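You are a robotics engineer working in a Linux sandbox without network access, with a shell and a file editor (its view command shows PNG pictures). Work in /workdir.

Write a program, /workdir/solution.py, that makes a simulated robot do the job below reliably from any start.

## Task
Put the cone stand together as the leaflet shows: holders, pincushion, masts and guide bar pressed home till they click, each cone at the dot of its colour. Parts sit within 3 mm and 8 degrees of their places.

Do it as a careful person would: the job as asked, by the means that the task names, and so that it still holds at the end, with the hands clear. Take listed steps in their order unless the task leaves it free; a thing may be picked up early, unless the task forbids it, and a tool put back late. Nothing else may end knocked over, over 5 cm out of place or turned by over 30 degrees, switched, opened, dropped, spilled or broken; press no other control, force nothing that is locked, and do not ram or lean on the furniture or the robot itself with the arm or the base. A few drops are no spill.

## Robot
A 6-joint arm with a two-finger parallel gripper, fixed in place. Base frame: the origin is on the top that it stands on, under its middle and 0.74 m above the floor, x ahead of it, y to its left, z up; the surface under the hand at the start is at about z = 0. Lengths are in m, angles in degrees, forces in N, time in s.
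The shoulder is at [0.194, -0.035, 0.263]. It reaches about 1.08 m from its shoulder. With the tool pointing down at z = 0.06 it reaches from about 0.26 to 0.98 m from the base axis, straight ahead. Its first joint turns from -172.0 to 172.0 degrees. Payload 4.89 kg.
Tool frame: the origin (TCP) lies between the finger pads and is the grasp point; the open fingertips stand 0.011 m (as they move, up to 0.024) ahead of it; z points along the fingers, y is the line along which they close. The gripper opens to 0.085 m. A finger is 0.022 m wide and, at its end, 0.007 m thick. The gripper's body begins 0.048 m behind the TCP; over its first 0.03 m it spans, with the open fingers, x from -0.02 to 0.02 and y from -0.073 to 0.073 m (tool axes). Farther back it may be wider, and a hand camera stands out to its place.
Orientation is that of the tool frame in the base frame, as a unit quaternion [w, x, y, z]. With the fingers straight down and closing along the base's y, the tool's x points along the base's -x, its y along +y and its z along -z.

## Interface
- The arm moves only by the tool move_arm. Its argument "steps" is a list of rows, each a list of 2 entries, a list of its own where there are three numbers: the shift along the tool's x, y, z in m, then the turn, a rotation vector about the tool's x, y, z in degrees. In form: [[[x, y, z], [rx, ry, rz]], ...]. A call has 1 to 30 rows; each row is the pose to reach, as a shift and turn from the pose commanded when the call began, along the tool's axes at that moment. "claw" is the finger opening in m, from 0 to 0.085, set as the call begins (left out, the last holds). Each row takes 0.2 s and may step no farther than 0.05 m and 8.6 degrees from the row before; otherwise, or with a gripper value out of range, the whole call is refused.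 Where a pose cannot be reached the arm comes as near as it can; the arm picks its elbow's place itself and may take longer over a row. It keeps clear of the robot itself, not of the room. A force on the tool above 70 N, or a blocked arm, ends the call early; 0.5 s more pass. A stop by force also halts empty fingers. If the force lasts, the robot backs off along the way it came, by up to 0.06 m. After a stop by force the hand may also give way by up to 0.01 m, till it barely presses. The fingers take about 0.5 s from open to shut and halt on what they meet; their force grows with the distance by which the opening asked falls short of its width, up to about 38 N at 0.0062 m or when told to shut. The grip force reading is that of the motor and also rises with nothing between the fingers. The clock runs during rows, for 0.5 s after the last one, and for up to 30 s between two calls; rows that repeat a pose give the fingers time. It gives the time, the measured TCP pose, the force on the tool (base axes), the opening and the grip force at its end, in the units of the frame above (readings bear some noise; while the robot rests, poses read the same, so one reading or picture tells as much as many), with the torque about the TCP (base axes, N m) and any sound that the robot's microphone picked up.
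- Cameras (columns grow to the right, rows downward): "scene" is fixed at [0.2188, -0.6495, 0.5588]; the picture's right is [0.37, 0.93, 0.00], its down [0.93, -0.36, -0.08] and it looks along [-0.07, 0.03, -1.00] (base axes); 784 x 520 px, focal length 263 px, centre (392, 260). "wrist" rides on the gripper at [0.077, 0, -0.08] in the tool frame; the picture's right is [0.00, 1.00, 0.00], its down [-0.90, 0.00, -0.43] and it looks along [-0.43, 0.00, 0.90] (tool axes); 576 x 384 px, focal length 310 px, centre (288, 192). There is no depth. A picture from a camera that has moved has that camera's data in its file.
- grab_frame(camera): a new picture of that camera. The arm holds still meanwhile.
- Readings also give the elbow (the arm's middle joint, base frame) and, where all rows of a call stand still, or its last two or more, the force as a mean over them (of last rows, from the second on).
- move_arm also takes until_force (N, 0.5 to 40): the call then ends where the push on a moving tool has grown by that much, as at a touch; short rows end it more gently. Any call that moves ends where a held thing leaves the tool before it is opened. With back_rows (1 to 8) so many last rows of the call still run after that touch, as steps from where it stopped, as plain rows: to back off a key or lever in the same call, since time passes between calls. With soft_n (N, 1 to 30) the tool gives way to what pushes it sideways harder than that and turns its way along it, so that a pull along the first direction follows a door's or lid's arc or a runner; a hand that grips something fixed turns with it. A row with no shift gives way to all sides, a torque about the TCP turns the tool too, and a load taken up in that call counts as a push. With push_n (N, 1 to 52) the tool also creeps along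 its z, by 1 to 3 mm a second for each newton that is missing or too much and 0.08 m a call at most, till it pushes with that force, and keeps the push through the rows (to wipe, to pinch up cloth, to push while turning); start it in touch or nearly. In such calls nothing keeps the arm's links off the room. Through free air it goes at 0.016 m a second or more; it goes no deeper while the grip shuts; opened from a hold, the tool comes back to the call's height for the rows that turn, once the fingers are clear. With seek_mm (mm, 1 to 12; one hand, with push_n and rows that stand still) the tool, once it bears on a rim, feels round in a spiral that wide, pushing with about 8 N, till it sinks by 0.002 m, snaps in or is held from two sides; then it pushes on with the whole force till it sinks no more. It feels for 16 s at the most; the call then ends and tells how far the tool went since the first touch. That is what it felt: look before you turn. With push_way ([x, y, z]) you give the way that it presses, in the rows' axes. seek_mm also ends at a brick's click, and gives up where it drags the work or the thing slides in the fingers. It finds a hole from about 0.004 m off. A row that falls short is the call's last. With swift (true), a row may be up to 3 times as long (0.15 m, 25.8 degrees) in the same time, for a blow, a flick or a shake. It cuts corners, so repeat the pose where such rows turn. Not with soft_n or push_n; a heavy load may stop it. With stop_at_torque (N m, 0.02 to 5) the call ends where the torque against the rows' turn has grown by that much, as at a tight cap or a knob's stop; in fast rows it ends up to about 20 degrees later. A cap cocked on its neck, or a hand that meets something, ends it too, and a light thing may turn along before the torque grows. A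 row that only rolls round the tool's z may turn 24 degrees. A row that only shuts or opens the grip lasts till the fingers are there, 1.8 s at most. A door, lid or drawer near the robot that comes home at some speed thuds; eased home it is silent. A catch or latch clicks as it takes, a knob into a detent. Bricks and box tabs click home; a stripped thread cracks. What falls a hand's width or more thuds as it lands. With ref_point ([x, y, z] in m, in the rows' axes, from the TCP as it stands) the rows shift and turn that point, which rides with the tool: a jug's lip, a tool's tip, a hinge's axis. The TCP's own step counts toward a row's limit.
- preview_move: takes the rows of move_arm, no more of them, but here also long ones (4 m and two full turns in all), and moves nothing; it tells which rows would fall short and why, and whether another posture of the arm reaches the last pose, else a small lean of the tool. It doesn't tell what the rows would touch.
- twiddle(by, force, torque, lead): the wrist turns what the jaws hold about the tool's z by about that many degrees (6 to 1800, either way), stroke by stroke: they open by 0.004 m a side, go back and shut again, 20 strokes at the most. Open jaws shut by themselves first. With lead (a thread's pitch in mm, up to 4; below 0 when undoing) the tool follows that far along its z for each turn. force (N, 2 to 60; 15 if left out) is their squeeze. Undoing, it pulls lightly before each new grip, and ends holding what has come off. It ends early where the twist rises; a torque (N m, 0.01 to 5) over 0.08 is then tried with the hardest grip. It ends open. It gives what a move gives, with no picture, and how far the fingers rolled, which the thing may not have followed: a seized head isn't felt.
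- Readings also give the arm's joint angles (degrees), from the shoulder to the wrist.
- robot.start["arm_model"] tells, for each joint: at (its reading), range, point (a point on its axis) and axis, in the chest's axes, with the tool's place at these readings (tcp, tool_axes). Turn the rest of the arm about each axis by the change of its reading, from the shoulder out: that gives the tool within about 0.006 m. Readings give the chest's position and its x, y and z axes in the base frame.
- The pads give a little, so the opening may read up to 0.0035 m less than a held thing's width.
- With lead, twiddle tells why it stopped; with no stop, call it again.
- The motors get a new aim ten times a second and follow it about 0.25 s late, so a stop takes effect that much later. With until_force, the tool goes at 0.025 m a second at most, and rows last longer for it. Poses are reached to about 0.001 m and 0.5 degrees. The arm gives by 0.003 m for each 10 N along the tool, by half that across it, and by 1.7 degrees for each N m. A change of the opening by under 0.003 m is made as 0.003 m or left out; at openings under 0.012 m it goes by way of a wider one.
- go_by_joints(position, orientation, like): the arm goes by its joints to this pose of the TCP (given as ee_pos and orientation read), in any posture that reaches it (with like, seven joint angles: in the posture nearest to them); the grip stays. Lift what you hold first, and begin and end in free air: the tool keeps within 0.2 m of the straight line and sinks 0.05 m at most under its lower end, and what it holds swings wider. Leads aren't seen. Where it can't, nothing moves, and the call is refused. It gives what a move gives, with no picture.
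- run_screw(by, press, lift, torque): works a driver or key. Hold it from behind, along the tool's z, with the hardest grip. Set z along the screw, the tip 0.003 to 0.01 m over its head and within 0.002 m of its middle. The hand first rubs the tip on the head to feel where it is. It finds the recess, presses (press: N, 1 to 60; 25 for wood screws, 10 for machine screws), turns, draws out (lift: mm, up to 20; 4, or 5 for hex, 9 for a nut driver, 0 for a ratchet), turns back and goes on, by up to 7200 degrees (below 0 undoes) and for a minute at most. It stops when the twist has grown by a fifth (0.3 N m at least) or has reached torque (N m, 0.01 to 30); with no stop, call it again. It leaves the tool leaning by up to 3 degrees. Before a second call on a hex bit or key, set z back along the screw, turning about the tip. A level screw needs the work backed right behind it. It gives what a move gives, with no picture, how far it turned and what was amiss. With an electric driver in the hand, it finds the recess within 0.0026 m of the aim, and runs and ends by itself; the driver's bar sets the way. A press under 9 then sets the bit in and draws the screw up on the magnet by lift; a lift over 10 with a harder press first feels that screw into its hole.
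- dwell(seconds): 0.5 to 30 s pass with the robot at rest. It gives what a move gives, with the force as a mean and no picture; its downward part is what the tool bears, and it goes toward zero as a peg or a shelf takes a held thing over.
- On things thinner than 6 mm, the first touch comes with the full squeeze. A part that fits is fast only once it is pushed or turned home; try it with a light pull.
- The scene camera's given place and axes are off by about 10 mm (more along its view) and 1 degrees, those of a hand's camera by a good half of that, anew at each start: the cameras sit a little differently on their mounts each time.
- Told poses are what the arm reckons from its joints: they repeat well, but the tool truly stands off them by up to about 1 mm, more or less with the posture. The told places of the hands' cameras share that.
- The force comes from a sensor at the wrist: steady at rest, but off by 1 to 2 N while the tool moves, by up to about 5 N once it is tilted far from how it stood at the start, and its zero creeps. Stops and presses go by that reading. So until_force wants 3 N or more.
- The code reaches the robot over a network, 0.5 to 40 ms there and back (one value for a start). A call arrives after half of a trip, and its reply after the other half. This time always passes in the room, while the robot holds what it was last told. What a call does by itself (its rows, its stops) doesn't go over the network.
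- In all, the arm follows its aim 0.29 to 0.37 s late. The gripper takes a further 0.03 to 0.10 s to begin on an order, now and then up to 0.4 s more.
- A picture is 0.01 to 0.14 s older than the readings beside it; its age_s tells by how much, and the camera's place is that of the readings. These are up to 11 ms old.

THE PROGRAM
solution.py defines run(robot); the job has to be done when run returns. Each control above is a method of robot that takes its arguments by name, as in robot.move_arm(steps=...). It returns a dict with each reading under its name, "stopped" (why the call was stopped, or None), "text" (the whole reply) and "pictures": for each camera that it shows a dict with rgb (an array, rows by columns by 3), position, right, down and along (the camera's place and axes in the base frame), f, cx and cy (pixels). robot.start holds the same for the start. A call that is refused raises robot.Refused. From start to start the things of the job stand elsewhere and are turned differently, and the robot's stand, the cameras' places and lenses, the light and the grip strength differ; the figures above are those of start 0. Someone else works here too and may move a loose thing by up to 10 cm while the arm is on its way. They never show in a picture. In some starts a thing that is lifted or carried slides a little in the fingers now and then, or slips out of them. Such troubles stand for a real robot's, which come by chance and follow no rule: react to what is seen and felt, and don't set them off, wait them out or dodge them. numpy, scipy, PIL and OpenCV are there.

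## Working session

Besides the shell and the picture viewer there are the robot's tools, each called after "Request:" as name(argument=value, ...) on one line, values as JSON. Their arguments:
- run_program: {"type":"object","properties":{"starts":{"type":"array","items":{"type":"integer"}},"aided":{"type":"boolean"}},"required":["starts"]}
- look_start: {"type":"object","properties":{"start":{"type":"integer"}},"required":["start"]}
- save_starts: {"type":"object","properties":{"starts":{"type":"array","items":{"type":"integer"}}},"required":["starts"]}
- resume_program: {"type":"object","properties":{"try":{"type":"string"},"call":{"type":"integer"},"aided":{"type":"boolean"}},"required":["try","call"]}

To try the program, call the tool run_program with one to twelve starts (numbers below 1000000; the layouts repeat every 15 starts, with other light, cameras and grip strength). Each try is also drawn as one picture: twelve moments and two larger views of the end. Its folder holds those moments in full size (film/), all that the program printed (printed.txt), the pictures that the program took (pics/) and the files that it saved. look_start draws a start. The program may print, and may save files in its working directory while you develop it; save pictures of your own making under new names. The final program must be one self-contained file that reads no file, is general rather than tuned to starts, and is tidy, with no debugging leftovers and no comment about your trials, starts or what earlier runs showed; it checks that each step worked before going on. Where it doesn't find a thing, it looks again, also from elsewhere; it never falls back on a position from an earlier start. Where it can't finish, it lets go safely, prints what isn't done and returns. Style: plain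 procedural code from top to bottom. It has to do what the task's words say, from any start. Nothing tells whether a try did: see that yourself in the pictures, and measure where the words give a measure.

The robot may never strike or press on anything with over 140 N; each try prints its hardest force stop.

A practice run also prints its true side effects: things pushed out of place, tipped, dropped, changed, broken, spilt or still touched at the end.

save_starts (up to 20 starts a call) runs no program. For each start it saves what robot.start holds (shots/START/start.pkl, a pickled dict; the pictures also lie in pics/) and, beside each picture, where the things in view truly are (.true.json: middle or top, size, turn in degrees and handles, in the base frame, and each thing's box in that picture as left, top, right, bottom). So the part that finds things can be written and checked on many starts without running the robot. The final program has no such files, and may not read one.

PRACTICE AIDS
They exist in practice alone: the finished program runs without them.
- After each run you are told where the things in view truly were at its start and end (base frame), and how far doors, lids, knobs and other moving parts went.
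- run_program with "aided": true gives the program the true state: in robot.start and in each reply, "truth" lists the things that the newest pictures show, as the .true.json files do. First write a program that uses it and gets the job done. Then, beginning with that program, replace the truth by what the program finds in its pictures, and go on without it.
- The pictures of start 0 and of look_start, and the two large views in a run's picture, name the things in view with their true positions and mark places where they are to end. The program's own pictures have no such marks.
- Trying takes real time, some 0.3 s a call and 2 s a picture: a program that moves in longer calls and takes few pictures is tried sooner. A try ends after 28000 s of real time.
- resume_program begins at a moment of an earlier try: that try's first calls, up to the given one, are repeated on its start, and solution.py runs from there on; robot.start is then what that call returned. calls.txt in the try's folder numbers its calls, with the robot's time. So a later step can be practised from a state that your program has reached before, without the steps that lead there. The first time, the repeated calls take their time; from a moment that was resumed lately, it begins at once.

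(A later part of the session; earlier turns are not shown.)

```bash
cd /workdir/dev; cat m1_geom.py m2_shapes.py m3_arm.py
```

```text
"""Put the cone stand together: holders, pincushion, cones, masts and guide bar."""
import contextlib
import functools
import itertools
import re

import cv2
import numpy as np
from scipy.spatial import ConvexHull
from scipy.spatial.transform import Rotation

UP = np.array([0., 0., 1.])
DOWN = np.diag([-1., 1., -1.])      # tool axes with the fingers straight down
S = {}                              # what is known of the robot and of the table


class Trouble(Exception):
    """A step did not work out; the caller may look again and try anew."""


# ---------------------------------------------------------------- small geometry

def unit(v):
    v = np.asarray(v, float)
    return v / np.maximum(np.linalg.norm(v, axis=-1, keepdims=True), 1e-12)


def turn(axis, degrees):
    """Rotation matrices about the x, y or z axis, for one angle or an array of them."""
    a = np.radians(np.asarray(degrees, float))
    i, j, k = {'x': (0, 1, 2), 'y': (1, 2, 0), 'z': (2, 0, 1)}[axis]
    R = np.zeros(a.shape + (3, 3))
    R[..., i, i] = 1
    R[..., j, j] = R[..., k, k] = np.cos(a)
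    R[..., k, j] = np.sin(a)
    R[..., j, k] = -np.sin(a)
    return R


def from_rotvec(v):
    return cv2.Rodrigues(np.asarray(v, float))[0]


def to_rotvec(R):
    return Rotation.from_matrix(R).as_rotvec()


def swing(a, b):
    """The shortest rotation that takes direction a to direction b."""
    axis = np.cross(a, b)
    if np.linalg.norm(axis) < 1e-9:
        axis = np.cross(a, [0.6, 0.8, 0.01]) * 1e-12
    return from_rotvec(axis / np.linalg.norm(axis) * np.arctan2(np.linalg.norm(axis), np.dot(a, b)))


def angle(a, b):
    return np.degrees(np.arccos(np.clip(np.dot(unit(a), unit(b)), -1, 1)))


def heading(v):
    return np.degrees(np.arctan2(v[1], v[0]))


def pose(p, R=np.eye(3)):
    """4 x 4 poses from places and rotation matrices (single ones or stacks)."""
    p, R = np.asarray(p, float), np.asarray(R, float)
    T = np.zeros(np.broadcast_shapes(p.shape[:-1], R.shape[:-2]) + (4, 4))
    T[..., :3, :3], T[..., :3, 3], T[..., 3, 3] = R, p, 1
    return T


def inverse(T):
    return np.linalg.inv(T)


def apply(T, points):
    return np.asarray(points, float) @ T[:3, :3].T + T[:3, 3]


def shifted(T, offset):
    return pose(T[..., :3, 3] + offset, T[..., :3, :3])


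def nudged(T, change):
    """T after a shift and a turn (six numbers) along its own axes."""
    return T @ pose(change[:3], from_rotvec(change[3:]))


# ---------------------------------------------------------------- the things' shapes
# A shape is a list of convex solids in the thing's own frame, whose origin is the middle of the face that it seats on:
# ('box', middle, size, colour) or ('round', (x, y), [(radius, height), ...], colour). Flat ones are marks and holes.

PLATE_TOP, PIN_TOP = 0.022, 0.084
PIN_X, PIN_Y, DOT_Y = (-0.1035, -0.0345, 0.0345, 0.1035), -0.022, -0.06
SLOT_SEAT, ROUND_SEAT = (0, 0.048, 0.038), (0.1, 0.044, 0.032)
CONE_COLOURS = ('red', 'yellow', 'green', 'blue')
TENON = ('box', (0, 0, -0.0065), (0.011, 0.005, 0.013), 'tenon')
SHAPES = {
    'holder': [('round', (0, 0), [(0.0171, 0), (0.0116, 0.044)], 'grey'),
               ('round', (0, 0), [(0.0025, 0.044)], 'dark')],
    'cone': [('round', (0, 0), [(0.026, 0.007), (0.0175, 0.0885)], 'thread'),
             ('round', (0, 0), [(0.0217, 0), (0.021, 0.007)], 'pale'),
             ('round', (0, 0), [(0.0124, 0.0885), (0.0114, 0.098)], 'pale'),
             ('round', (0, 0), [(0.0088, 0.098)], 'dark')],
    'pincushion': [('round', (0, 0), [(0.0176, 0.012), (0.0185, 0.016), (0.0174, 0.021), (0.0145, 0.026), (0.008, 0.0298), (0.002, 0.031)], 'pink'),
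                   ('round', (0, 0), [(0.019, 0), (0.019, 0.012)], 'brown'),
                   ('round', (0, 0), [(0.0047, -0.01), (0.0057, -0.008), (0.0057, 0)], 'brown')],
    'lower mast': [('box', (0, 0, 0.0425), (0.024, 0.018, 0.085), 'dark green'), TENON,
                   ('box', (0, 0, 0.085), (0.012, 0.0063, 0), 'dark')],
    'upper mast': [('box', (0, 0, 0.035), (0.021, 0.015, 0.07), 'pale'), TENON,
                   ('box', (0, 0, 0.07), (0.012, 0.0063, 0), 'dark')],
    'guide bar': [('box', (0, 0, 0.011), (0.027, 0.0175, 0.022), 'black'), TENON,
                  ('box', (0, 0, 0.0148), (0.2, 0.014, 0.0055), 'black')]
    + [('round', (x, 0), [(0.0046, 0.0185)], 'bright') for x in (-0.09, -0.035, 0.035, 0.09)],
    'base': [('box', (0, 0, 0.013), (0.29, 0.145, 0.018), 'white'),
             ('box', (0, 0, 0.002), (0.25, 0.1, 0.004), None),
             ('box', (0, 0.048, 0.03), (0.028, 0.022, 0.016), None),
             ('round', ROUND_SEAT[:2], [(0.0155, PLATE_TOP), (0.0155, ROUND_SEAT[2])], None)]
    + [('round', (x, PIN_Y), [(0.002, PLATE_TOP), (0.002, PIN_TOP)], None) for x in PIN_X]
    + [('round', (x, DOT_Y), [(0.006, PLATE_TOP)], 'dark') for x in PIN_X]
    + [('box', SLOT_SEAT, (0.012, 0.0063, 0), 'dark'), ('round', ROUND_SEAT[:2], [(0.0064, ROUND_SEAT[2])], 'dark')],
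    'cone board': [('box', (0, 0, 0.0045), (0.21, 0.27, 0.009), 'wood')],
    'mast board': [('box', (0, 0, 0.0095), (0.21, 0.27, 0.019), 'wood')],
    'leaflet': [('box', (0, 0, 0), (0.42, 0.297, 0.002), 'pale')],
    'robot stand': [('box', (0.015, -0.04, 0.085), (0.275, 0.345, 0.032), None),
                    ('round', (0, 0), [(0.11, 0), (0.11, 0.08)], None),
                    ('round', (0.06, 0), [(0.07, 0.1), (0.07, 0.33)], None),
                    ('round', (-0.085, -0.17), [(0.038, 0.1), (0.038, 1.0)], None)],
}
MARKS = ('dark', 'bright')
PARTS = ('holder', 'pincushion', 'cone', 'lower mast', 'upper mast', 'guide bar')
# How each shape may rest, as (tilt about its x axis, tilt about its y axis).
RESTS = {'holder': [(0, 0), (0, 84), (0, 98), (0, 112), (0, 180)], 'cone': [(0, 0), (0, 96)],
         'pincushion': [(0, 0), (0, 37), (0, 90), (0, 120), (0, 155)],
         'lower mast': [(0, 0), (90, 0), (0, 90)], 'upper mast': [(0, 0), (90, 0), (0, 90)],
         'guide bar': [(0, 0), (45, 0), (90, 0), (180, 0)],
         'base': [(0, 0)], 'cone board': [(0, 0)], 'mast board': [(0, 0)], 'leaflet': [(63, 0)]}
# The tilts at which a part may be let go on the bare mat; a holder that leans a little rights itself.
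STEADY = {'holder': [(0, 0), (0, 14), (0, 98)], 'cone': [(0, 0), (0, 96)], 'pincushion': [(0, 37), (0, 120)],
          'lower mast': [(90, 0), (0, 90)], 'upper mast': [(90, 0), (0, 90)], 'guide bar': [(90, 0), (180, 0)]}
# How far above its seat a part first meets its pin or hole, and how far above it the part may stick unless it is pressed.
ENTRY = {'holder': PIN_TOP - PLATE_TOP, 'cone': PIN_TOP - PLATE_TOP, 'pincushion': 0.01, 'lower mast': 0.013, 'upper mast': 0.013, 'guide bar': 0.013}
STICKS = {'holder': 0.033, 'cone': 0.003, 'pincushion': 0.005, 'lower mast': 0.005, 'upper mast': 0.005, 'guide bar': 0.005}


def corners(solid):
    """Points whose convex hull is the solid."""
    form, at, size, _ = solid
    if form == 'box':
        return np.array(list(itertools.product((-0.5, 0.5), repeat=3))) * size + at
    around = turn('z', np.arange(0, 360, 10))[:, :, 0]
    return np.vstack([around * radius + [at[0], at[1], height] for radius, height in size])


@functools.cache
def hulls(shape):
    """Each solid's corners, bounding planes (none for a mark) and colour."""
    return [(corners(solid), None if solid[3] in MARKS else np.unique(ConvexHull(corners(solid)).equations.round(7), axis=0), solid[3])
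            for solid in SHAPES[shape]]


@functools.cache
def bounds(shape):
    """All corners of a shape, their middle and the radius of the ball that holds them."""
    points = np.vstack([hull[0] for hull in hulls(shape)])
    centre = (points.min(0) + points.max(0)) / 2
    return points, centre, np.linalg.norm(points - centre, axis=1).max()


def middle(thing):
    return apply(thing['T'], bounds(thing['shape'])[1])


def is_round(shape):
    return SHAPES[shape][0][0] == 'round'


def resting(shape, R):
    """The pose in which the shape, turned by R, touches the table with its middle over the origin."""
    points, centre, _ = bounds(shape)
    return pose([*-(R @ centre)[:2], -(points @ R[2]).min()], R)


def solid_distance(solid, local):
    form, at, size, _ = solid
    if form == 'box':
        over = np.abs(local - at) - np.array(size) / 2
    else:
        radius, height = np.array(size).T
        side = np.hypot(local[..., 0] - at[0], local[..., 1] - at[1]) - np.interp(local[..., 2], height, radius)
        over = np.stack([side, np.maximum(height[0] - local[..., 2], local[..., 2] - height[-1])], -1)
    return np.linalg.norm(np.maximum(over, 0), axis=-1) + np.minimum(over.max(-1), 0)


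def distance_to(thing, points):
    """Distance from points to a thing; below zero inside it."""
    local = (points - thing['T'][:3, 3]) @ thing['T'][:3, :3]
    return np.min([solid_distance(solid, local) for solid in SHAPES[thing['shape']] if solid[3] not in MARKS], 0)


@functools.cache
def skin(shape, spacing=0.012):
    """Points spread over a shape's surface."""
    points = []
    for form, at, size, _ in SHAPES[shape]:
        if form == 'box':
            axes = [np.linspace(-0.5, 0.5, int(s / spacing) + 2) for s in size]
            grid = np.stack(np.meshgrid(*axes), -1).reshape(-1, 3)
            points.append(grid[np.abs(grid).max(1) > 0.499] * size + at)
        else:
            radius, height = np.array(size).T
            around = turn('z', np.arange(0, 360, 30))[:, :, 0]
            for h in np.linspace(height[0], height[-1], int(np.ptp(height) / spacing) + 2):
                points.append(around * np.interp(h, height, radius) + [at[0], at[1], h])
    return np.vstack(points)


def named(name):
    return next(thing for thing in S['things'] if thing['name'] == name)


def others(*skip):
    """The things whose places are known, but for these."""
    return [thing for thing in S['things'] if thing['T'] is not None and not any(thing is one for one in skip)]


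def free_seats(part):
    """Where a part may go, in the base's frame."""
    shape = part['shape']
    if shape == 'holder':
        taken = [thing['seat'][0, 3] for thing in S['things'] if thing['shape'] == 'holder' and 'seat' in thing and thing is not part]
        return np.array([(x, PIN_Y, PLATE_TOP) for x in PIN_X if x not in taken])
    if shape == 'cone':
        return np.array([(PIN_X[S['dots'].index(part['colour'])], PIN_Y, PLATE_TOP)])
    return np.array([ROUND_SEAT if shape == 'pincushion' else SLOT_SEAT + UP * {'lower mast': 0, 'upper mast': 0.085, 'guide bar': 0.155}[shape]])


def seat_under(part):
    """The seat in which a part stands, home or not, as a pose in the base's frame; None if it stands in none."""
    if part['shape'] not in PARTS:
        return None
    local = inverse(named('base')['T']) @ part['T']
    askew = angle(local[:3, 2], UP) > 6 or not is_round(part['shape']) and abs(local[0, 0]) < 0.99
    for place in free_seats(part):
        off = local[:3, 3] - place
        if not askew and np.linalg.norm(off[:2]) < 0.0035 and -0.003 < off[2] < STICKS[part['shape']]:
            return pose(place)
    return None


def seats_below(part):
    """Poses in which a part would stand in a seat close to where it was last seen."""
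    poses = named('base')['T'] @ pose(free_seats(part))
    return [shifted(T, lift * UP) for T in poses for lift in np.arange(0, STICKS[part['shape']], 0.009)
            if 'seen' in part and np.linalg.norm((T[:3, 3] - part['seen'])[:2]) < 0.04]


def inside_table(points):
    """How far points lie inside the table's edge."""
    return -(points[..., :2] @ S['table'][:, :2].T + S['table'][:, 2]).max(-1)


# ---------------------------------------------------------------- the arm and the room it needs

SHOULDER = np.array([0.06, 0, 0.263])
UPPER_ARM, FOREARM, SIDE_STEP, WRIST_LINK, HAND_LENGTH = 0.425, 0.392, 0.134, 0.1, 0.242
JOINT_RANGE = np.array([[-165, 165], [-90, 108], [12, 157], [-60, 268], [14, 146], [-170, 170]])
OPEN, EMPTY = 0.085, 0.0015     # finger openings
OWN_ROOM = 0.25                 # the free radius around the first joint's axis
OVERHANG = 0.06                 # how far the arm freely reaches past the table's edge; what stands beyond is unknown
# What is asked of a way, the most first: the gap to known things, a height above anything loose, and the leeway past the overhang.
DEMANDS = ((0.025, 0.125, 0.004), (0.012, 0.115, 0.01), (0.005, 0.115, 0.02), (0.005, -1, 0.02), (0.005, -1, 0.1))


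def joints(T):
    """Joint angles for tool poses, in the posture that the arm starts in; NaN where out of reach."""
    w = T[..., :3, 3] - HAND_LENGTH * T[..., :3, 2] - SHOULDER
    with np.errstate(invalid='ignore'):
        out = np.sqrt(w[..., 0] ** 2 + w[..., 1] ** 2 - SIDE_STEP ** 2)
        pan = np.arctan2(w[..., 1], w[..., 0]) - np.arctan2(SIDE_STEP, out)
        M = turn('z', -np.degrees(pan)) @ T[..., :3, :3] @ DOWN
        pitch = np.arctan2(M[..., 0, 2], M[..., 2, 2])
        x, z = out - WRIST_LINK * np.cos(pitch), w[..., 2] + WRIST_LINK * np.sin(pitch)
        elbow = np.arccos((x * x + z * z - UPPER_ARM ** 2 - FOREARM ** 2) / (2 * UPPER_ARM * FOREARM))
        lift = np.arctan2(x, z) - np.arctan2(FOREARM * np.sin(elbow), UPPER_ARM + FOREARM * np.cos(elbow))
        return np.degrees(np.stack([pan, lift, elbow, lift + elbow - pitch, np.arccos(np.clip(-M[..., 1, 2], -1, 1)),
                                    -np.arctan2(M[..., 1, 0], M[..., 1, 1])], -1))


def tool_axes(q):
    pitch = q[..., 1] + q[..., 2] - q[..., 3]
    return turn('z', q[..., 0]) @ turn('y', pitch) @ turn('x', 90 - q[..., 4]) @ turn('z', -q[..., 5]) @ DOWN


def in_reach(T, spare=0):
    q = joints(T)
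    return ((q > JOINT_RANGE[:, 0] + spare) & (q < JOINT_RANGE[:, 1] - spare * np.array([1, 1, 0.1, 1, 1, 1]))).all(-1)


def effort(T):
    """How far the joints have to turn to get to these poses, in full turns."""
    return np.nan_to_num(np.abs(joints(T) - joints(S['at'])).sum(-1) / 360, nan=1)


def fingertip(opening):
    """How far the fingertips stand ahead of the TCP at this opening."""
    return np.sqrt(0.0571 ** 2 - (opening / 2 - 0.005) ** 2) - 0.0327


def hand_balls(opening):
    """Balls (x, y, z, radius) in the tool frame that fill the fingers, the gripper, its camera and the wrist."""
    tip, y = fingertip(opening), opening / 2
    half = [(x, y + 0.0035, tip - 0.0035 - back, 0.0035) for x in (-0.0075, 0, 0.0075) for back in np.linspace(0, 0.03, 6)]
    half += [(x, y + out, tip, 0) for x in (-0.011, 0.011) for out in (0, 0.007)]
    half += [(x, y + 0.004 + r, tip - back, r) for x in (-0.005, 0.005) for back, r in ((0.014, 0.005), (0.024, 0.007), (0.036, 0.009))]
    crank = 0.68 - 9.4 * opening
    joint, knuckle = np.array([y + 0.024, tip - 0.05]), [0.0306 + 0.0317 * np.cos(crank), 0.0317 * np.sin(crank) - 0.0835]
    half += [(x, *(joint + (knuckle - joint) * share), 0.01) for x in (-0.004, 0.004) for share in np.linspace(0, 1, 5)]
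    half += [(x, y + 0.008, tip - 0.047, 0.008) for x in (-0.012, 0.012)] + [(0, side, -0.068, 0.021) for side in (0.01, 0.03)]
    balls = half + [(x, -y, z, r) for x, y, z, r in half]
    balls += [(0, 0, z, 0.042) for z in (-0.112, -0.14, -0.17, -0.2, -0.23, -0.26)]
    lens = S['mount'][:3, 3]
    balls += [(lens[0] + 0.006, 0, lens[2] - 0.015, 0.027), (0.055, 0, -0.11, 0.015), (-0.04, 0, -0.108, 0.029)]
    return np.array(balls)


def placed_points(T, points):
    return points @ T[:, :3, :3].transpose(0, 2, 1) + T[:, None, :3, 3]


def distance_to_rod(points, start, end):
    along = (end - start)[..., None, :]
    offset = points - start[..., None, :]
    share = ((offset * along).sum(-1) / (along ** 2).sum(-1)).clip(0, 1)
    return np.linalg.norm(offset - share[..., None] * along, axis=-1)


def body(T, opening, load=None):
    """Balls that fill the hand, a load (points in the tool frame) and the arm at each pose, and the hand's gap to the robot itself."""
    q = joints(T)
    plane = turn('z', q[:, 0])
    side, upper = plane[:, :, 1], (plane @ turn('y', q[:, 1]))[:, :, 2]
    link = (plane @ turn('y', q[:, 1] + q[:, 2] - q[:, 3]))[:, :, 0]

    balls = hand_balls(opening) if load is None else np.vstack([hand_balls(opening), np.c_[load, np.zeros(len(load))]])
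    hand, radii = placed_points(T, balls[:, :3]), balls[:, 3]
    root = SHOULDER + 0.138 * side
    second = T[:, :3, 3] - HAND_LENGTH * T[:, :3, 2] - WRIST_LINK * link
    first, elbow = second - 0.127 * side, SHOULDER + UPPER_ARM * upper + 0.007 * side
    # the robot's own links as rods; the gripper's neck (the widest balls) cannot meet the forearm or the wrist
    trunk = [(root - 0.1 * side, root + 0.02 * side, 0.097), (root, root + 0.4 * upper, 0.078), (SHOULDER - 0.1 * UP, SHOULDER + 0.02 * UP, 0.088)]
    forearm = [(first, end, np.where(radii < 0.04, 0.07, 0)) for end in (elbow, first + 0.095 * side)]
    own_gap = np.min([(distance_to_rod(hand, start, end) - radii - thickness).min(1) for start, end, thickness in trunk + forearm], 0)

    arm = [second + link * s for s in (-0.02, 0.02, 0.06)] + [first + side * s for s in (-0.02, 0.02, 0.06, 0.095)]
    arm += [first + (elbow - first) * s for s in np.linspace(0.1, 1, 10)] + [root + upper * s for s in np.linspace(0.15, 0.42, 6)]
    housing = [elbow, root + UPPER_ARM * upper]
    return np.concatenate([hand, np.stack(arm + housing, 1)], 1), np.r_[radii, np.full(len(arm), 0.049), 0.062, 0.077], own_gap


def excess(T, opening):
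    """By how much hand and arm reach farther past the table's edge than they freely may."""
    middles, radii, _ = body(T.reshape(-1, 4, 4), opening)
    outside = np.minimum(-inside_table(middles) - S['overhang'], np.linalg.norm(middles[..., :2] - SHOULDER[:2], axis=-1) - OWN_ROOM)
    return np.nan_to_num((outside + radii).max(1).clip(0), nan=0.3)


def clearance(T, opening, skip=(), load=None):
    """The least gap that hand, arm and load keep at each pose; -1 where the arm cannot go.

    The fingers' gaps to the table and the boards count double or more, since those are well known."""
    T = T.reshape(-1, 4, 4)
    result = np.full(len(T), -1.)
    good = in_reach(T)
    for stopped in S['stops']:
        good &= np.abs(joints(T) - stopped)[:, :5].max(1) > 4
    middles, radii, own_gap = body(T[good], opening, load)
    double = np.broadcast_to(1 + (radii < 0.012), middles.shape[:2])
    gaps = double * (middles[..., 2] - radii)
    for thing in others(*skip):
        near = np.linalg.norm(middles - middle(thing), axis=-1) - radii < bounds(thing['shape'])[2] + 0.05
        weight = double[near] ** {'cone board': 1, 'mast board': 2}.get(thing['shape'], 0)
        gaps[near] = np.minimum(gaps[near], weight * (distance_to(thing, middles[near]) - np.broadcast_to(radii, near.shape)[near]))
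    result[good] = np.where(own_gap > 0, gaps.min(1), -1)
    return result


def roomy(T, gap):
    """Which poses leave the arm this gap, and leeway in its joints. Where few keep over the table, the next best count too."""
    good = in_reach(T, 6)
    good[good] = clearance(T[good], S['width'], [S['held']], load_points()) > gap
    beyond = excess(T[good], S['width'])
    good[good] = beyond <= min(np.sort(beyond)[:8].max(initial=0), 0.1)
    return good


# ---------------------------------------------------------------- moving

def note(reply):
    """Keep a reply's readings, and the sounds of parts that snap home or pop out."""
    w, x, y, z = reply['orientation']
    S['at'] = pose(reply['ee_pos'], Rotation.from_quat([x, y, z, w]).as_matrix())
    S['width'] = reply['grip_width']
    heard = ' '.join(re.findall('heard: (.*)', reply.get('text', '')))
    S['sounds'] += re.findall('snap|pop', heard.replace('click', 'snap'))
    return reply


def send(way, **options):
    """Go through these poses, a row for each. Gives why the robot stopped early, if it did."""
    rows = [[T[:3, 3].tolist(), np.degrees(to_rotvec(T[:3, :3])).tolist()] for T in inverse(S['at']) @ np.array(way)]
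    try:
        reply = note(S['robot'].move_arm(steps=rows, **options))
    except S['robot'].Refused as refusal:
        raise Trouble(f'a move was refused: {refusal}')
    held = S['held']
    if held and S['width'] < max(EMPTY, 0.7 * held['width']):
        held.update(width=S['width'], turned=True)
        raise Trouble(f"the {held['name']} slipped {'out of' if S['width'] < EMPTY else 'round in'} the fingers")
    return reply['stopped'] or ('out of reach' if 'out of reach' in reply['text'] else None)


def stay(rows=3, **options):
    return send([S['at']] * rows, **options)


def line(start, end, shares):
    """Poses at these shares of the way from start to end: the TCP goes straight and the wrist's joints turn evenly."""
    q0, q1 = joints(start), joints(end)
    shares = np.asarray(shares)[:, None]
    turning = to_rotvec(start[:3, :3].T @ end[:3, :3])
    if np.isfinite([q0, q1]).all() and (np.linalg.norm(turning) > 0.2 or abs(q1[5] - q0[5]) > 90):
        axes = tool_axes(q0 + (q1 - q0) * shares)
    else:
        axes = start[:3, :3] @ Rotation.from_rotvec(turning * shares).as_matrix()
    return pose(start[:3, 3] + (end[:3, 3] - start[:3, 3]) * shares, axes)


def full_rows(start, end):
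    """How many rows at full speed the way from start to end takes."""
    axes = line(start, end, np.linspace(0, 1, 21))[:, :3, :3]
    fastest = np.degrees(np.linalg.norm(to_rotvec(axes[:-1].transpose(0, 2, 1) @ axes[1:]), axis=1)).max()
    return max(np.linalg.norm(end[:3, 3] - start[:3, 3]) / 0.04, fastest * 20 / 8)


def back_off(way, why):
    """After a stop on a way: go back along it a little, and shun that posture from now on."""
    S['stops'].append(joints(S['at']))
    if 'blocked' in why:
        S['overhang'] = max(S['overhang'] - 0.015, 0.02)
    apart = np.array([full_rows(S['at'], T) for T in way])
    earlier = [T for T, rows in zip(way[:apart.argmin()], apart) if rows > 1.2] or way[:1]
    send(line(S['at'], earlier[-1], np.linspace(0, 1, 13)[1:]))


def glide(*corners):
    """Go from corner to corner, starting and stopping softly at each."""
    calls, start = [[]], S['at']
    for corner in corners:
        pieces = int(full_rows(start, corner) / 18) + 1
        for end in line(start, corner, np.arange(1, pieces + 1) / pieces):
            span = full_rows(start, end)
            rows = min(int(max(1.57 * span, 4.6 * np.sqrt(span))) + 1, 30)
            if len(calls[-1]) + rows > 30:
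                calls.append([])
            calls[-1] += list(line(start, end, (1 - np.cos(np.pi * np.arange(1, rows + 1) / rows)) / 2))
            start = end
    for way in calls:
        start, why = S['at'], send(way)
        if why:
            back_off([start] + way, why)
            raise Trouble(f'the arm was stopped: {why}')


def feel(end, force, slack, step=0.005):
    """Go slowly and straight toward a pose, till a touch. Tells whether the tool got within the slack of it.

    The force reading wavers while the tool moves, so a touch that comes too early is tried again a little harder."""
    for harder in (0, 2):
        rows = int(np.linalg.norm(end[:3, 3] - S['at'][:3, 3]) / step) + 1
        send(line(S['at'], end, np.linspace(0, 1, min(rows, 30) + 1)[1:]), until_force=force + harder)
        if np.linalg.norm(end[:3, 3] - S['at'][:3, 3]) < slack:
            return True
    return False


def backed(T, distance):
    """Tool poses drawn back along the fingers."""
    return shifted(T, -distance * T[..., :3, 2])


def load_points():
    held = S['held']
    return apply(held['grip'], skin(held['shape'])) if held else None


def routes(start, end):
    """Ways from start to end as lists of corners, the shortest first."""
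    yield [end]
    mid = (start[:3, 3] + end[:3, 3]) / 2 - SHOULDER
    outward = unit(mid * [1, 1, 0])
    unbent = joints(np.array([start, end]))     # with its wrist unbent the hand has room to roll
    unbent[:, 0], unbent[:, 4] = unbent[:, 0].mean(), 90
    # close to the robot's stand, the way begins or ends with a step away from it
    away = [0.06 * turn('z', a)[:, 0] + rise * UP for rise in (0.04, 0) for a in (0, -90, 90)]
    steps = [[T] + [shifted(T, step) for step in away if np.linalg.norm(T[:2, 3]) < 0.35] for T in (start, end)]
    for first, last in itertools.product(*steps):
        for height in (0.16, 0.2, 0.25, 0.31, 0.38):
            a, b = (shifted(T, UP * max(height - T[2, 3], 0)) for T in (first, last))
            ways = [[a, b]]
            for reach in (0.55, 0.42, 0.68):
                via = pose(SHOULDER * [1, 1, 0] + outward * reach + UP * height, line(start, end, [0.5])[0, :3, :3])
                # near the robot or the edge of its reach there is no room to turn: get away first, and turn in the open
                turned = [pose(via[:3, 3], T[:3, :3]) for T in (start, end)]
                ways += [[via], [a, via, b], [a, via], [via, b], [a, *turned, b], turned, [backed(first, 0.06), *turned, backed(last, 0.06)],
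                         [a, *pose(via[:3, 3], tool_axes(unbent)), b]]
            yield from ([first, *way, last, end] for way in ways)


def grade(start, end, ends, end_gaps, end_excess):
    """The first of the demands that a leg of a way meets. Close to the way's ends, no more is asked than holds there."""
    if not in_reach(end):
        return len(DEMANDS)
    fine, load = line(start, end, np.linspace(0, 1, int(2.5 * full_rows(start, end)) + 2)[1:]), load_points()
    offsets = fine[:, None, :3, 3] - ends[:, :3, 3]
    away, aside = np.linalg.norm(offsets, axis=2), np.linalg.norm(offsets[..., :2], axis=2)
    heights = placed_points(fine, np.array([[0, 0, 0.025]]) if load is None else load)[..., 2].min(1)
    gaps = clearance(fine, S['width'], [S['held']], load)
    getting_free = (gaps == -1) & (end_gaps[0] == -1) & (away[:, 0] < 0.05)
    enough = (np.maximum(end_gaps, -0.1) - 0.002 + away / 6).min(1)
    beyond = excess(fine, S['width']) - (end_excess - aside / 4).max(1).clip(0)
    for k, (gap, height, leeway) in enumerate(DEMANDS):
        if ((gaps >= np.minimum(gap, enough)) & ((heights > height) | (aside.min(1) < 0.05)) & (beyond < leeway) | getting_free).all():
            return k
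    return len(DEMANDS)


def free_way(end):
    """The corners of a way to a pose through free air; None if there is none."""
    ends, grades = np.array([S['at'], end]), {}
    end_gaps, end_excess = clearance(ends, S['width'], [S['held']], load_points()), excess(ends, S['width'])
    for demand in range(len(DEMANDS) * int(end_gaps[1] > -1)):
        for corners in routes(*ends):
            legs = [(a, b) for a, b in zip([ends[0]] + corners, corners) if np.abs(a - b).max() > 1e-6] or [ends]
            for a, b in legs:
                key = a.tobytes() + b.tobytes()
                if key not in grades:
                    grades[key] = grade(a, b, ends, end_gaps, end_excess)
                if grades[key] > demand:
                    break
            else:
                return [b for _, b in legs]
    return None


def visit(end):
    """Go to a pose if there is a free way to it."""
    way = free_way(end)
    if way:
        glide(*way)
    return bool(way)


def travel(end):
    if not visit(end):
        raise Trouble('there is no free way')
```

```bash
cd /workdir/dev; cat m6_plan.py m7_handle.py
```

```text
# ---------------------------------------------------------------- choosing grips and places

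# Where a part may be gripped, the best first: a point of it, how the fingers are turned from closing along its y, and its width there.
GRIPS = {'holder': [((0, 0, 0.022), ('z', 0), 0.033), ((0, 0, 0.022), ('x', 90), 0.044)],
         'cone': [((0, 0, 0.058), ('z', 0), 0.047), ((0, 0, 0.042), ('z', 0), 0.05), ((0, 0, 0.074), ('z', 0), 0.044)],
         'pincushion': [((0, 0, 0.012), ('z', 0), 0.038)],
         'lower mast': [((0, 0, 0.065), ('z', 0), 0.018), ((0, 0, 0.065), ('z', 90), 0.024)],
         'upper mast': [((0, 0, 0.05), ('z', 0), 0.015), ((0, 0, 0.05), ('z', 90), 0.021)],
         'guide bar': [((0, 0, 0.015), ('z', 0), 0.0175)]
         + [((x, 0, 0.015), ('x', roll), 0.0145) for roll in (0, 21, -21, 30, -30) for x in (0.069, 0.088, 0.095)]
         + [((x, 0, 0.015), ('x', 90), 0.0055) for x in (0.069, -0.069)]}
# How far the hand may lean while it puts a part in.
LEAN = {'holder': 21, 'cone': 21, 'pincushion': 61, 'lower mast': 91, 'upper mast': 91, 'guide bar': 91}
APPROACH, LIFT, HOVER, SHOVE = 0.07, 0.017, 0.012, 0.035
TIGHT, ROOMY = 0.004, 0.012     # the least gap around the hand, and the gap that is sought


def twins(shape, T):
    """The poses in which a part looks just as it does at T."""
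    spins = heading(T[2, :2]) + np.arange(0, 360, 15) if is_round(shape) else np.array([0, 180])
    return T @ pose([0, 0, 0], turn('z', spins))


def seat_poses(part):
    """The poses in which a part may sit in a free seat, in the base's frame."""
    return np.concatenate([twins(part['shape'], pose(place)) for place in free_seats(part)])


def spare_places(part, near):
    """Poses in which a part could be left for a while, and how little each is liked."""
    shape = part['shape']
    spots = grid(*S['table box'], 0.02).reshape(-1, 3)
    free = np.min([inside_table(spots) - 0.02] + [distance_to(thing, spots + 0.01 * UP) for thing in others(part)]
                  + [np.linalg.norm(spots - spot, axis=1) for spot in S['blocked']], 0)
    reach = np.linalg.norm(spots, axis=1)
    merit = np.minimum(free, 0.13) - 0.3 * np.abs(reach - reach.clip(0.5, 0.72)) - 0.04 * np.linalg.norm(spots - near, axis=1)
    merit += S['rng'].uniform(0, 0.005, len(spots))
    poses = []
    for _ in range(2):
        spot = spots[merit.argmax()]
        merit -= np.linalg.norm(spots - spot, axis=1) < 0.08
        poses += [shifted(resting(shape, turn('z', yaw) @ turn('x', a) @ turn('y', b) @ turn('z', flip)), spot)
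                  for a, b in STEADY[shape] for yaw in range(0, 360, 30) for flip in (0, 180)]
    poses = np.array(poses)
    tilts = np.array([tilt_of(T) for T in poses])
    dislike = tilts / 15
    # one that is left lying has to be taken next by a hand that leans toward its top, or along the bar
    axis, slants = (0, (40, -40)) if shape == 'guide bar' else (2, [30])
    for slant, flip in itertools.product(slants, (0, 180)):
        leaning = turn('z', heading(poses[:, :2, axis].T)) @ turn('y', slant) @ DOWN @ turn('z', flip)
        T = pose(placed_points(poses, bounds(shape)[1][None])[:, 0] + 0.02 * UP, leaning)
        dislike += np.minimum(awkwardness(T, part, 0.04, 0.06, 0.02, 80), 4) * (tilts > 60)
    return poses, dislike


@functools.cache
def grip_poses(shape, point, twist, width, opening):
    """Tool poses, in a part's frame, for one of its grips from all sides; and how little each is liked."""
    balls, itself = hand_balls(opening), dict(shape=shape, T=np.eye(4))
    pad = grid([-0.01, -0.029], [0.01, -0.001], 0.002).reshape(-1, 3)[:, [0, 2, 1]] + UP * fingertip(width)
    depths = [(0.015, 0)] * (shape == 'holder') + [(0.01, 0.15), (0.0055, 0.6), (0.0025, 3)]      # how far the fingertips reach past the point
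    depths += [(0.004, 1.3), (0.0005, 3.1), (-0.0015, 3.2), (-0.004, 3.4)] * (not is_round(shape))
    poses, dislike = [], []
    for pitch, flip, (depth, risk) in itertools.product(range(0, 181, 10), (0, 180), depths):
        G = backed(pose(point, turn(*twist) @ turn('y', pitch) @ DOWN @ turn('z', flip)), fingertip(width) - depth)
        firm = depth > 0.002 or (distance_to(itself, apply(G, pad)) < 0).mean() > 0.18      # a pad's corner may do on a flat face
        if firm and (distance_to(itself, apply(G, balls[:, :3])) - balls[:, 3]).min() > 0.002:
            poses.append(G)
            dislike.append(risk)
    return np.reshape(poses, (-1, 4, 4)), np.array(dislike)


def awkwardness(T, part, width, opening, rise, lean, leeway=0.15):
    """How awkward it is to take or leave a part with the tool at these poses; infinite where it cannot be done."""
    stack, T = T.shape[:-2], T.reshape(-1, 4, 4)
    tilt = np.degrees(np.arccos((-T[:, 2, 2]).clip(-1, 1)))
    gap, beyond = np.where((tilt < lean) & in_reach(T, 2), ROOMY, -1.), np.zeros(len(T))
    checks = [(T, opening), (T, width), (shifted(T, rise * UP), width)] + [(backed(T, APPROACH * share), opening) for share in (1, 0.3, 0.6)]
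    for poses, fingers in checks:
        good = gap > TIGHT
        gap[good] = np.minimum(gap[good], clearance(poses[good], fingers, [part]))
    good = gap > TIGHT
    beyond[good] = np.maximum(excess(T[good], opening), excess(backed(T[good], APPROACH), opening))
    cost = 3 * (ROOMY - gap) / ROOMY + 40 * beyond + (tilt / 50) ** 2 + tilt / 100 + 0.5 * ~in_reach(T, 12) + 0.2 * effort(T)
    return np.where(good & (beyond <= leeway), cost, np.inf).reshape(stack)


def best_grip(part, goals, dislike, rise, lean, leeway):
    """The best way to take a part so that it can be left at one of the goals: its pose, the tool's pose on it, the width and the opening."""
    shape, least, best = part['shape'], np.inf, None
    same, plays = twins(shape, part['T']), [0.008, 0.0045] + [0.003] * (shape == 'guide bar')
    for (rank, (point, twist, width)), play in itertools.product(enumerate(GRIPS[shape]), plays):
        on_edges = twist[1] % 90 != 0
        handicap = 0.4 * np.sqrt(rank) + 20 * abs(point[0]) + (0.008 - play) / 0.0035 + on_edges
        if handicap > least:
            continue
        opening = width + 2 * play
        G, cost = grip_poses(shape, point, twist, width, opening)
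        taking = awkwardness(same[:, None] @ G, part, width, opening, LIFT, 80, leeway) + 1.5 * np.abs((same[:, None] @ G)[..., 2, 1])
        taking += S['rng'].uniform(0, 0.01 + 0.4 * part['failures'], taking.shape)
        cost = cost + handicap + taking.min(0)
        for k in np.flatnonzero(np.isfinite(cost))[np.argsort(cost[np.isfinite(cost)])]:
            if cost[k] + np.min(dislike) > least:
                break
            total = cost[k] + (awkwardness(goals @ G[k], part, width, width + 0.01, rise, lean) + dislike).min()
            if total < least:
                least, best = total, (same[taking[:, k].argmin()], G[k], width, opening)
    return best


def grip_for_seat(part, leeway):
    shape = part['shape']
    return best_grip(part, named('base')['T'] @ seat_poses(part), 0, ENTRY[shape] + HOVER, LEAN[shape], leeway)


def grip_for_moving(part, leeway):
    return best_grip(part, *spare_places(part, middle(part)), 0.03, 95 if part['shape'] == 'guide bar' else 72, leeway)


def in_the_way(part, plan, leeway):
    """A loose neighbour that has to go before the plan finds a grip on a part; None if that would not help."""
    places = np.vstack([middle(part), apply(named('base')['T'], free_seats(part))])
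    near = sorted(((distance_to(thing, places).min(), k) for k, thing in enumerate(S['things'])
                   if thing['T'] is not None and thing is not part and thing['shape'] in PARTS and 'seat' not in thing))
    near = [S['things'][k] for distance, k in near[:6] if distance < 0.2]
    poses, found = [thing['T'] for thing in near], None
    for thing in near:
        thing['T'] = None
        if plan(part, leeway):
            found = thing
            break
    for thing, T in zip(near, poses):
        thing['T'] = T
    return found


def best_shove(part):
    """The tool's poses at the start and the end of a push that takes a part away from the things around it and from the table's edge."""
    points, centre = apply(part['T'], skin(part['shape'])), middle(part)
    pushes, costs = [], []
    for azimuth in range(0, 360, 15):
        way = turn('z', azimuth)[:, 0]
        moved = points + SHOVE * way * np.array([0.3, 1])[:, None, None]
        gaps = np.array([inside_table(moved) - 0.03] + [distance_to(thing, moved) for thing in others(part)])
        crowding = np.exp(-gaps.clip(-0.02) / 0.015).mean((1, 2)).sum()
        back = ((centre - points) @ way).max()
        for height, spin in itertools.product((-0.004, 0.002, 0.008), (0, 90, 180, 270)):
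            T = backed(pose(centre - (back + 0.017) * way + height * UP, turn('z', azimuth + spin) @ DOWN), fingertip(0))
            pushes.append([shifted(T, length * way) for length in (0, SHOVE / 2, SHOVE + 0.006)])
            costs.append(10 * crowding + 100 * height + S['rng'].uniform(0, 0.1 + 0.2 * part['failures']))
    costs += awkwardness(np.array(pushes), part, 0, 0, 0, 10).max(1) / 2
    if not np.isfinite(costs.min()):
        raise Trouble(f"there is no way to get at the {part['name']}")
    return pushes[costs.argmin()][::2]


def best_goal(part, goals, dislike, rise, lean):
    """Which of the goals suits the held part best."""
    cost = awkwardness(goals @ inverse(part['grip']), part, S['width'], S['width'] + 0.01, rise, lean) + dislike
    if not np.isfinite(cost.min()):
        raise Trouble(f"the {part['name']} cannot be left anywhere as it is held")
    return cost.argmin()


# ---------------------------------------------------------------- handling the parts

def set_fingers(opening):
    if abs(S['width'] - opening) > 0.002:
        stay(1, claw=opening)


def take(part, T, G, width, opening):
    """Pick a part up, which lies at T, with the tool at G on it."""
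    part['T'] = T
    set_fingers(opening)
    travel(backed(T @ G, APPROACH))
    before, view = middle(part), look()
    fit(part, [view], (5, 3, 2), [2, 2, 0.5, 0.5, 0.5, 1])
    moved = support(part, [view]) < 0.25 or np.linalg.norm(middle(part) - before) > 0.0025
    part['T'] = T
    if moved and np.linalg.norm(part.get('doubted', UP) - before) > 0.003:
        part['doubted'] = before
        raise Trouble(f"the {part['name']} is not where it was")
    if not feel(T @ G, 6, 0.003):
        glide(backed(T @ G, APPROACH))
        raise Trouble(f"the fingers met something on their way to the {part['name']}")
    stay(1, claw=0)
    if not 0.75 * width - 0.0025 < S['width'] < width + 0.005:
        let_go(opening)
        raise Trouble(f"the fingers missed the {part['name']}")
    part.update(T=None, grip=inverse(G), width=S['width'], turned=False)
    S['held'] = part
    on_base = distance_to(named('base'), T[:3, 3]) < 0.005
    glide(shifted(S['at'], UP * (ENTRY[part['shape']] + 0.01 if on_base else LIFT)))


def let_go(opening):
    """Open the fingers and draw them back."""
    if S['held']:
        S['held']['T'], S['held'] = S['at'] @ S['held']['grip'], None
    stay(1, claw=min(opening, OPEN))
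    glide(backed(S['at'], APPROACH))


def check_grip(view):
    """Measure how the held part sits in the fingers; it may have slid out of them or down a little, and swung."""
    part, tool = S['held'], view['tool']
    view = dict(view, clear=clear_of_fingers(view, S['width']), maps={})
    pinch = pose(UP * (fingertip(S['width']) - 0.005))
    ways = [UP] + [-tool[2, :3] * [1, 0, 1]] * int(tool[2, 2] > -0.9)
    slides = [0 * UP] + [length * way for length in (0.006, 0.012, 0.018) for way in ways]
    best = (0, part['grip'])
    for k, (slide, pitch) in enumerate(itertools.product(slides, (0, -8, 8, -18, 18, -32, 32))):
        part['T'] = tool @ pinch @ pose(slide, turn('y', pitch)) @ inverse(pinch) @ part['grip']
        fit(part, [view], (9, 6, 3, 2), [2, 0.5, 3, 2, 5, 1], tool[:3, :3])
        best = max(best, (support(part, [view]) - 0.08 * (k > 0), inverse(tool) @ part['T']), key=lambda pair: pair[0])
        if best[0] > 0.55:
            break
    part['T'] = None
    if best[0] > 0.28:
        part['grip'] = best[1]
    elif best[0] < 0.1 and part['failures'] < 3:
        part['turned'] = True
        raise Trouble(f"the {part['name']} has turned in the fingers")


def height_over(T):
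    return S['at'][2, 3] - T[2, 3]


def rise_to(T, height):
    glide(shifted(S['at'], (height - height_over(T)) * UP))


def snapped(since):
    return S['sounds'][since:][-1:] == ['snap']


def bear_down(force, **options):
    """Push straight down with this force. Tells whether the robot's force limit cut that short."""
    return 'limit' in (stay(3, push_n=force, push_way=(-S['at'][2, :3]).tolist(), **options) or '')


def push_home(home, most, since):
    """Push down ever harder, till a snap is heard or the tool has got past its home pose."""
    force = 10
    while not snapped(since) and force <= most and height_over(home) > -0.003:
        before = S['at']
        if bear_down(force):
            break
        if height_over(before) > -0.002:
            force += 7


def press(part, since):
    """Press a part that stands in its seat home with the fingertips, provided that they meet it at the right height."""
    shape = part['shape']
    opening = 0.012 if shape == 'holder' else 0       # a holder's pin comes up between the fingers
    top = apply(part['T'], UP * bounds(shape)[0][:, 2].max())
    rise = ENTRY[shape] + HOVER
    T = backed(pose(top, twins(shape, part['T'])[:, :3, :3] @ DOWN), fingertip(opening))
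    home = T[awkwardness(shifted(T, HOVER * UP), part, opening, opening, rise, 10).argmin()]
    set_fingers(opening)
    travel(shifted(home, rise * UP))
    met = feel(shifted(home, -0.0045 * UP), 4, STICKS[shape] + 0.0045, 0.002) and height_over(home) > -0.003
    if met:
        push_home(home, 52, since)
    rise_to(home, rise + 0.03)
    if not met:
        raise Trouble(f"the {part['name']} does not stand right in its seat")


def line_up(part):
    """Carry the held part over a seat and set it right by the camera. Gives the seat and the tool's pose with the part home."""
    base, rise, free = named('base'), ENTRY[part['shape']] + HOVER, seat_poses(part)
    for sure in (False, False, True):
        seat = free[best_goal(part, base['T'] @ free, 0, rise, LEAN[part['shape']] + 15)]
        travel(shifted(base['T'] @ seat @ inverse(part['grip']), (rise + 0.015) * UP))
        view, before = look(), base['T']
        check_grip(view)
        if base_stayed([view]) or sure:
            break
        check_base()
    home = min(twins(part['shape'], base['T'] @ seat) @ inverse(part['grip']), key=lambda T: np.abs(T - S['at'])[:3, :3].sum())
    travel(shifted(home, rise * UP))
    return seat, home


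def put_in(part):
    """Put the held part in its seat, and push it home unless it is a cone."""
    shape, rim, as_taken = part['shape'], ENTRY[part['shape']] - 0.003, part['grip']
    by_its_end = shape == 'guide bar' and abs(inverse(as_taken)[0, 3]) > 0.04      # a hard push would turn it in the fingers
    for attempt in range(4):
        if attempt == 2:
            check_base()
        part['grip'] = as_taken
        seat, home = line_up(part)
        since = len(S['sounds'])
        feel(shifted(home, -0.005 * UP), 4, 0.009 if shape == 'cone' else rim + 0.011, 0.002 if by_its_end else 0.005)
        if shape != 'cone' and rim < height_over(home) < rim + 0.008:
            bear_down(3 if by_its_end else 8, seek_mm=4)
        if by_its_end:
            if 0.004 < height_over(home) < rim:
                bear_down(5)
            check_grip(look())
            home = shifted(S['at'], UP * ((named('base')['T'] @ seat)[2, 3] - (S['at'] @ part['grip'])[2, 3]))
        deep_enough = height_over(home) < (0.004 if shape == 'cone' else 0.006 if by_its_end else rim)
        borne = shape == 'cone' or height_over(home) > (0.008 if shape == 'holder' else -0.0035)
        if snapped(since) or deep_enough and borne:
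            break
        rise_to(home, ENTRY[shape] + HOVER)
    else:
        raise Trouble(f"the {part['name']} does not go into its seat")
    if shape != 'cone' and not by_its_end:
        push_home(home, 52 if shape == 'holder' else 38 if angle(home[:3, 2], -UP) < 25 else 10, since)
    let_go(S['width'] + 0.012)
    make_fast(part, seat, since)


def in_place(part, views):
    """Whether the views show a part standing in its seat, home or not."""
    seat, found = part['T'], False
    for lift in np.arange(0, STICKS[part['shape']], 0.009):
        part['T'] = shifted(seat, lift * UP)
        fit(part, views, (6, 4, 2), [3, 3, 3, 2, 2, 2])
        found = found or support(part, views) > 0.3 and seat_under(part) is not None
    part['T'] = seat
    return found


def make_fast(part, seat, since):
    """See to it that a part which was left in a seat is home: by its snap, or else by the camera."""
    part['seat'] = seat
    move_with_base()
    part['seen'] = middle(part)
    try:
        for pressing in (False,) if part['shape'] == 'cone' else (True, True, False):
            if snapped(since):
                break
            if not in_place(part, [look()]) and not in_place(part, views_of(part)):
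                raise Trouble(f"the {part['name']} is not in its seat")
            if pressing:
                press(part, since)
    except Trouble:
        del part['seat']
        raise
    part['sure'] = snapped(since) or part['shape'] == 'cone'


def put_down(part):
    """Leave the held part on a free spot of the mat, as near to upright as the arm can."""
    goals, dislike = spare_places(part, part['seen'])
    goal = goals[best_goal(part, goals, dislike, 0.03, 100)]
    travel(shifted(goal @ inverse(part['grip']), 0.04 * UP))
    check_grip(look())
    T = goal @ inverse(part['grip'])
    travel(shifted(T, 0.015 * UP))
    feel(shifted(T, -0.004 * UP), 4, 0.008, 0.002)
    if height_over(T) > 0.011:
        S['blocked'].append(goal[:3, 3])
        glide(shifted(T, 0.04 * UP))
        raise Trouble(f"something is in the way where the {part['name']} was to be left")
    let_go(S['width'] + 0.016)


def put_down_by_touch(part):
    """Lower the held part onto a free spot of the mat till it touches, however it sits in the fingers."""
    spots = spare_places(part, part['seen'])[0][[0, -1], :3, 3] * [1, 1, 0]
    T = pose(spots[:, None] + 0.17 * UP, turn('z', np.arange(0, 360, 30)) @ DOWN).reshape(-1, 4, 4)
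    travel(T[awkwardness(shifted(T, -0.13 * UP), part, S['width'], S['width'] + 0.02, 0.13, 10).argmin()])
    feel(shifted(S['at'], -0.145 * UP), 4, 0.1)
    part['seen'] = S['at'][:3, 3] * [1, 1, 0]
    let_go(S['width'] + 0.02)
    part['T'] = None


def shove(part):
    """Push a part that lies where it cannot be gripped toward open room, with the shut fingers."""
    start, end = best_shove(part)
    set_fingers(0)
    travel(backed(start, APPROACH))
    if feel(start, 4, 0.003):
        feel(end, 6, 0.02)
    glide(backed(S['at'], APPROACH))
```

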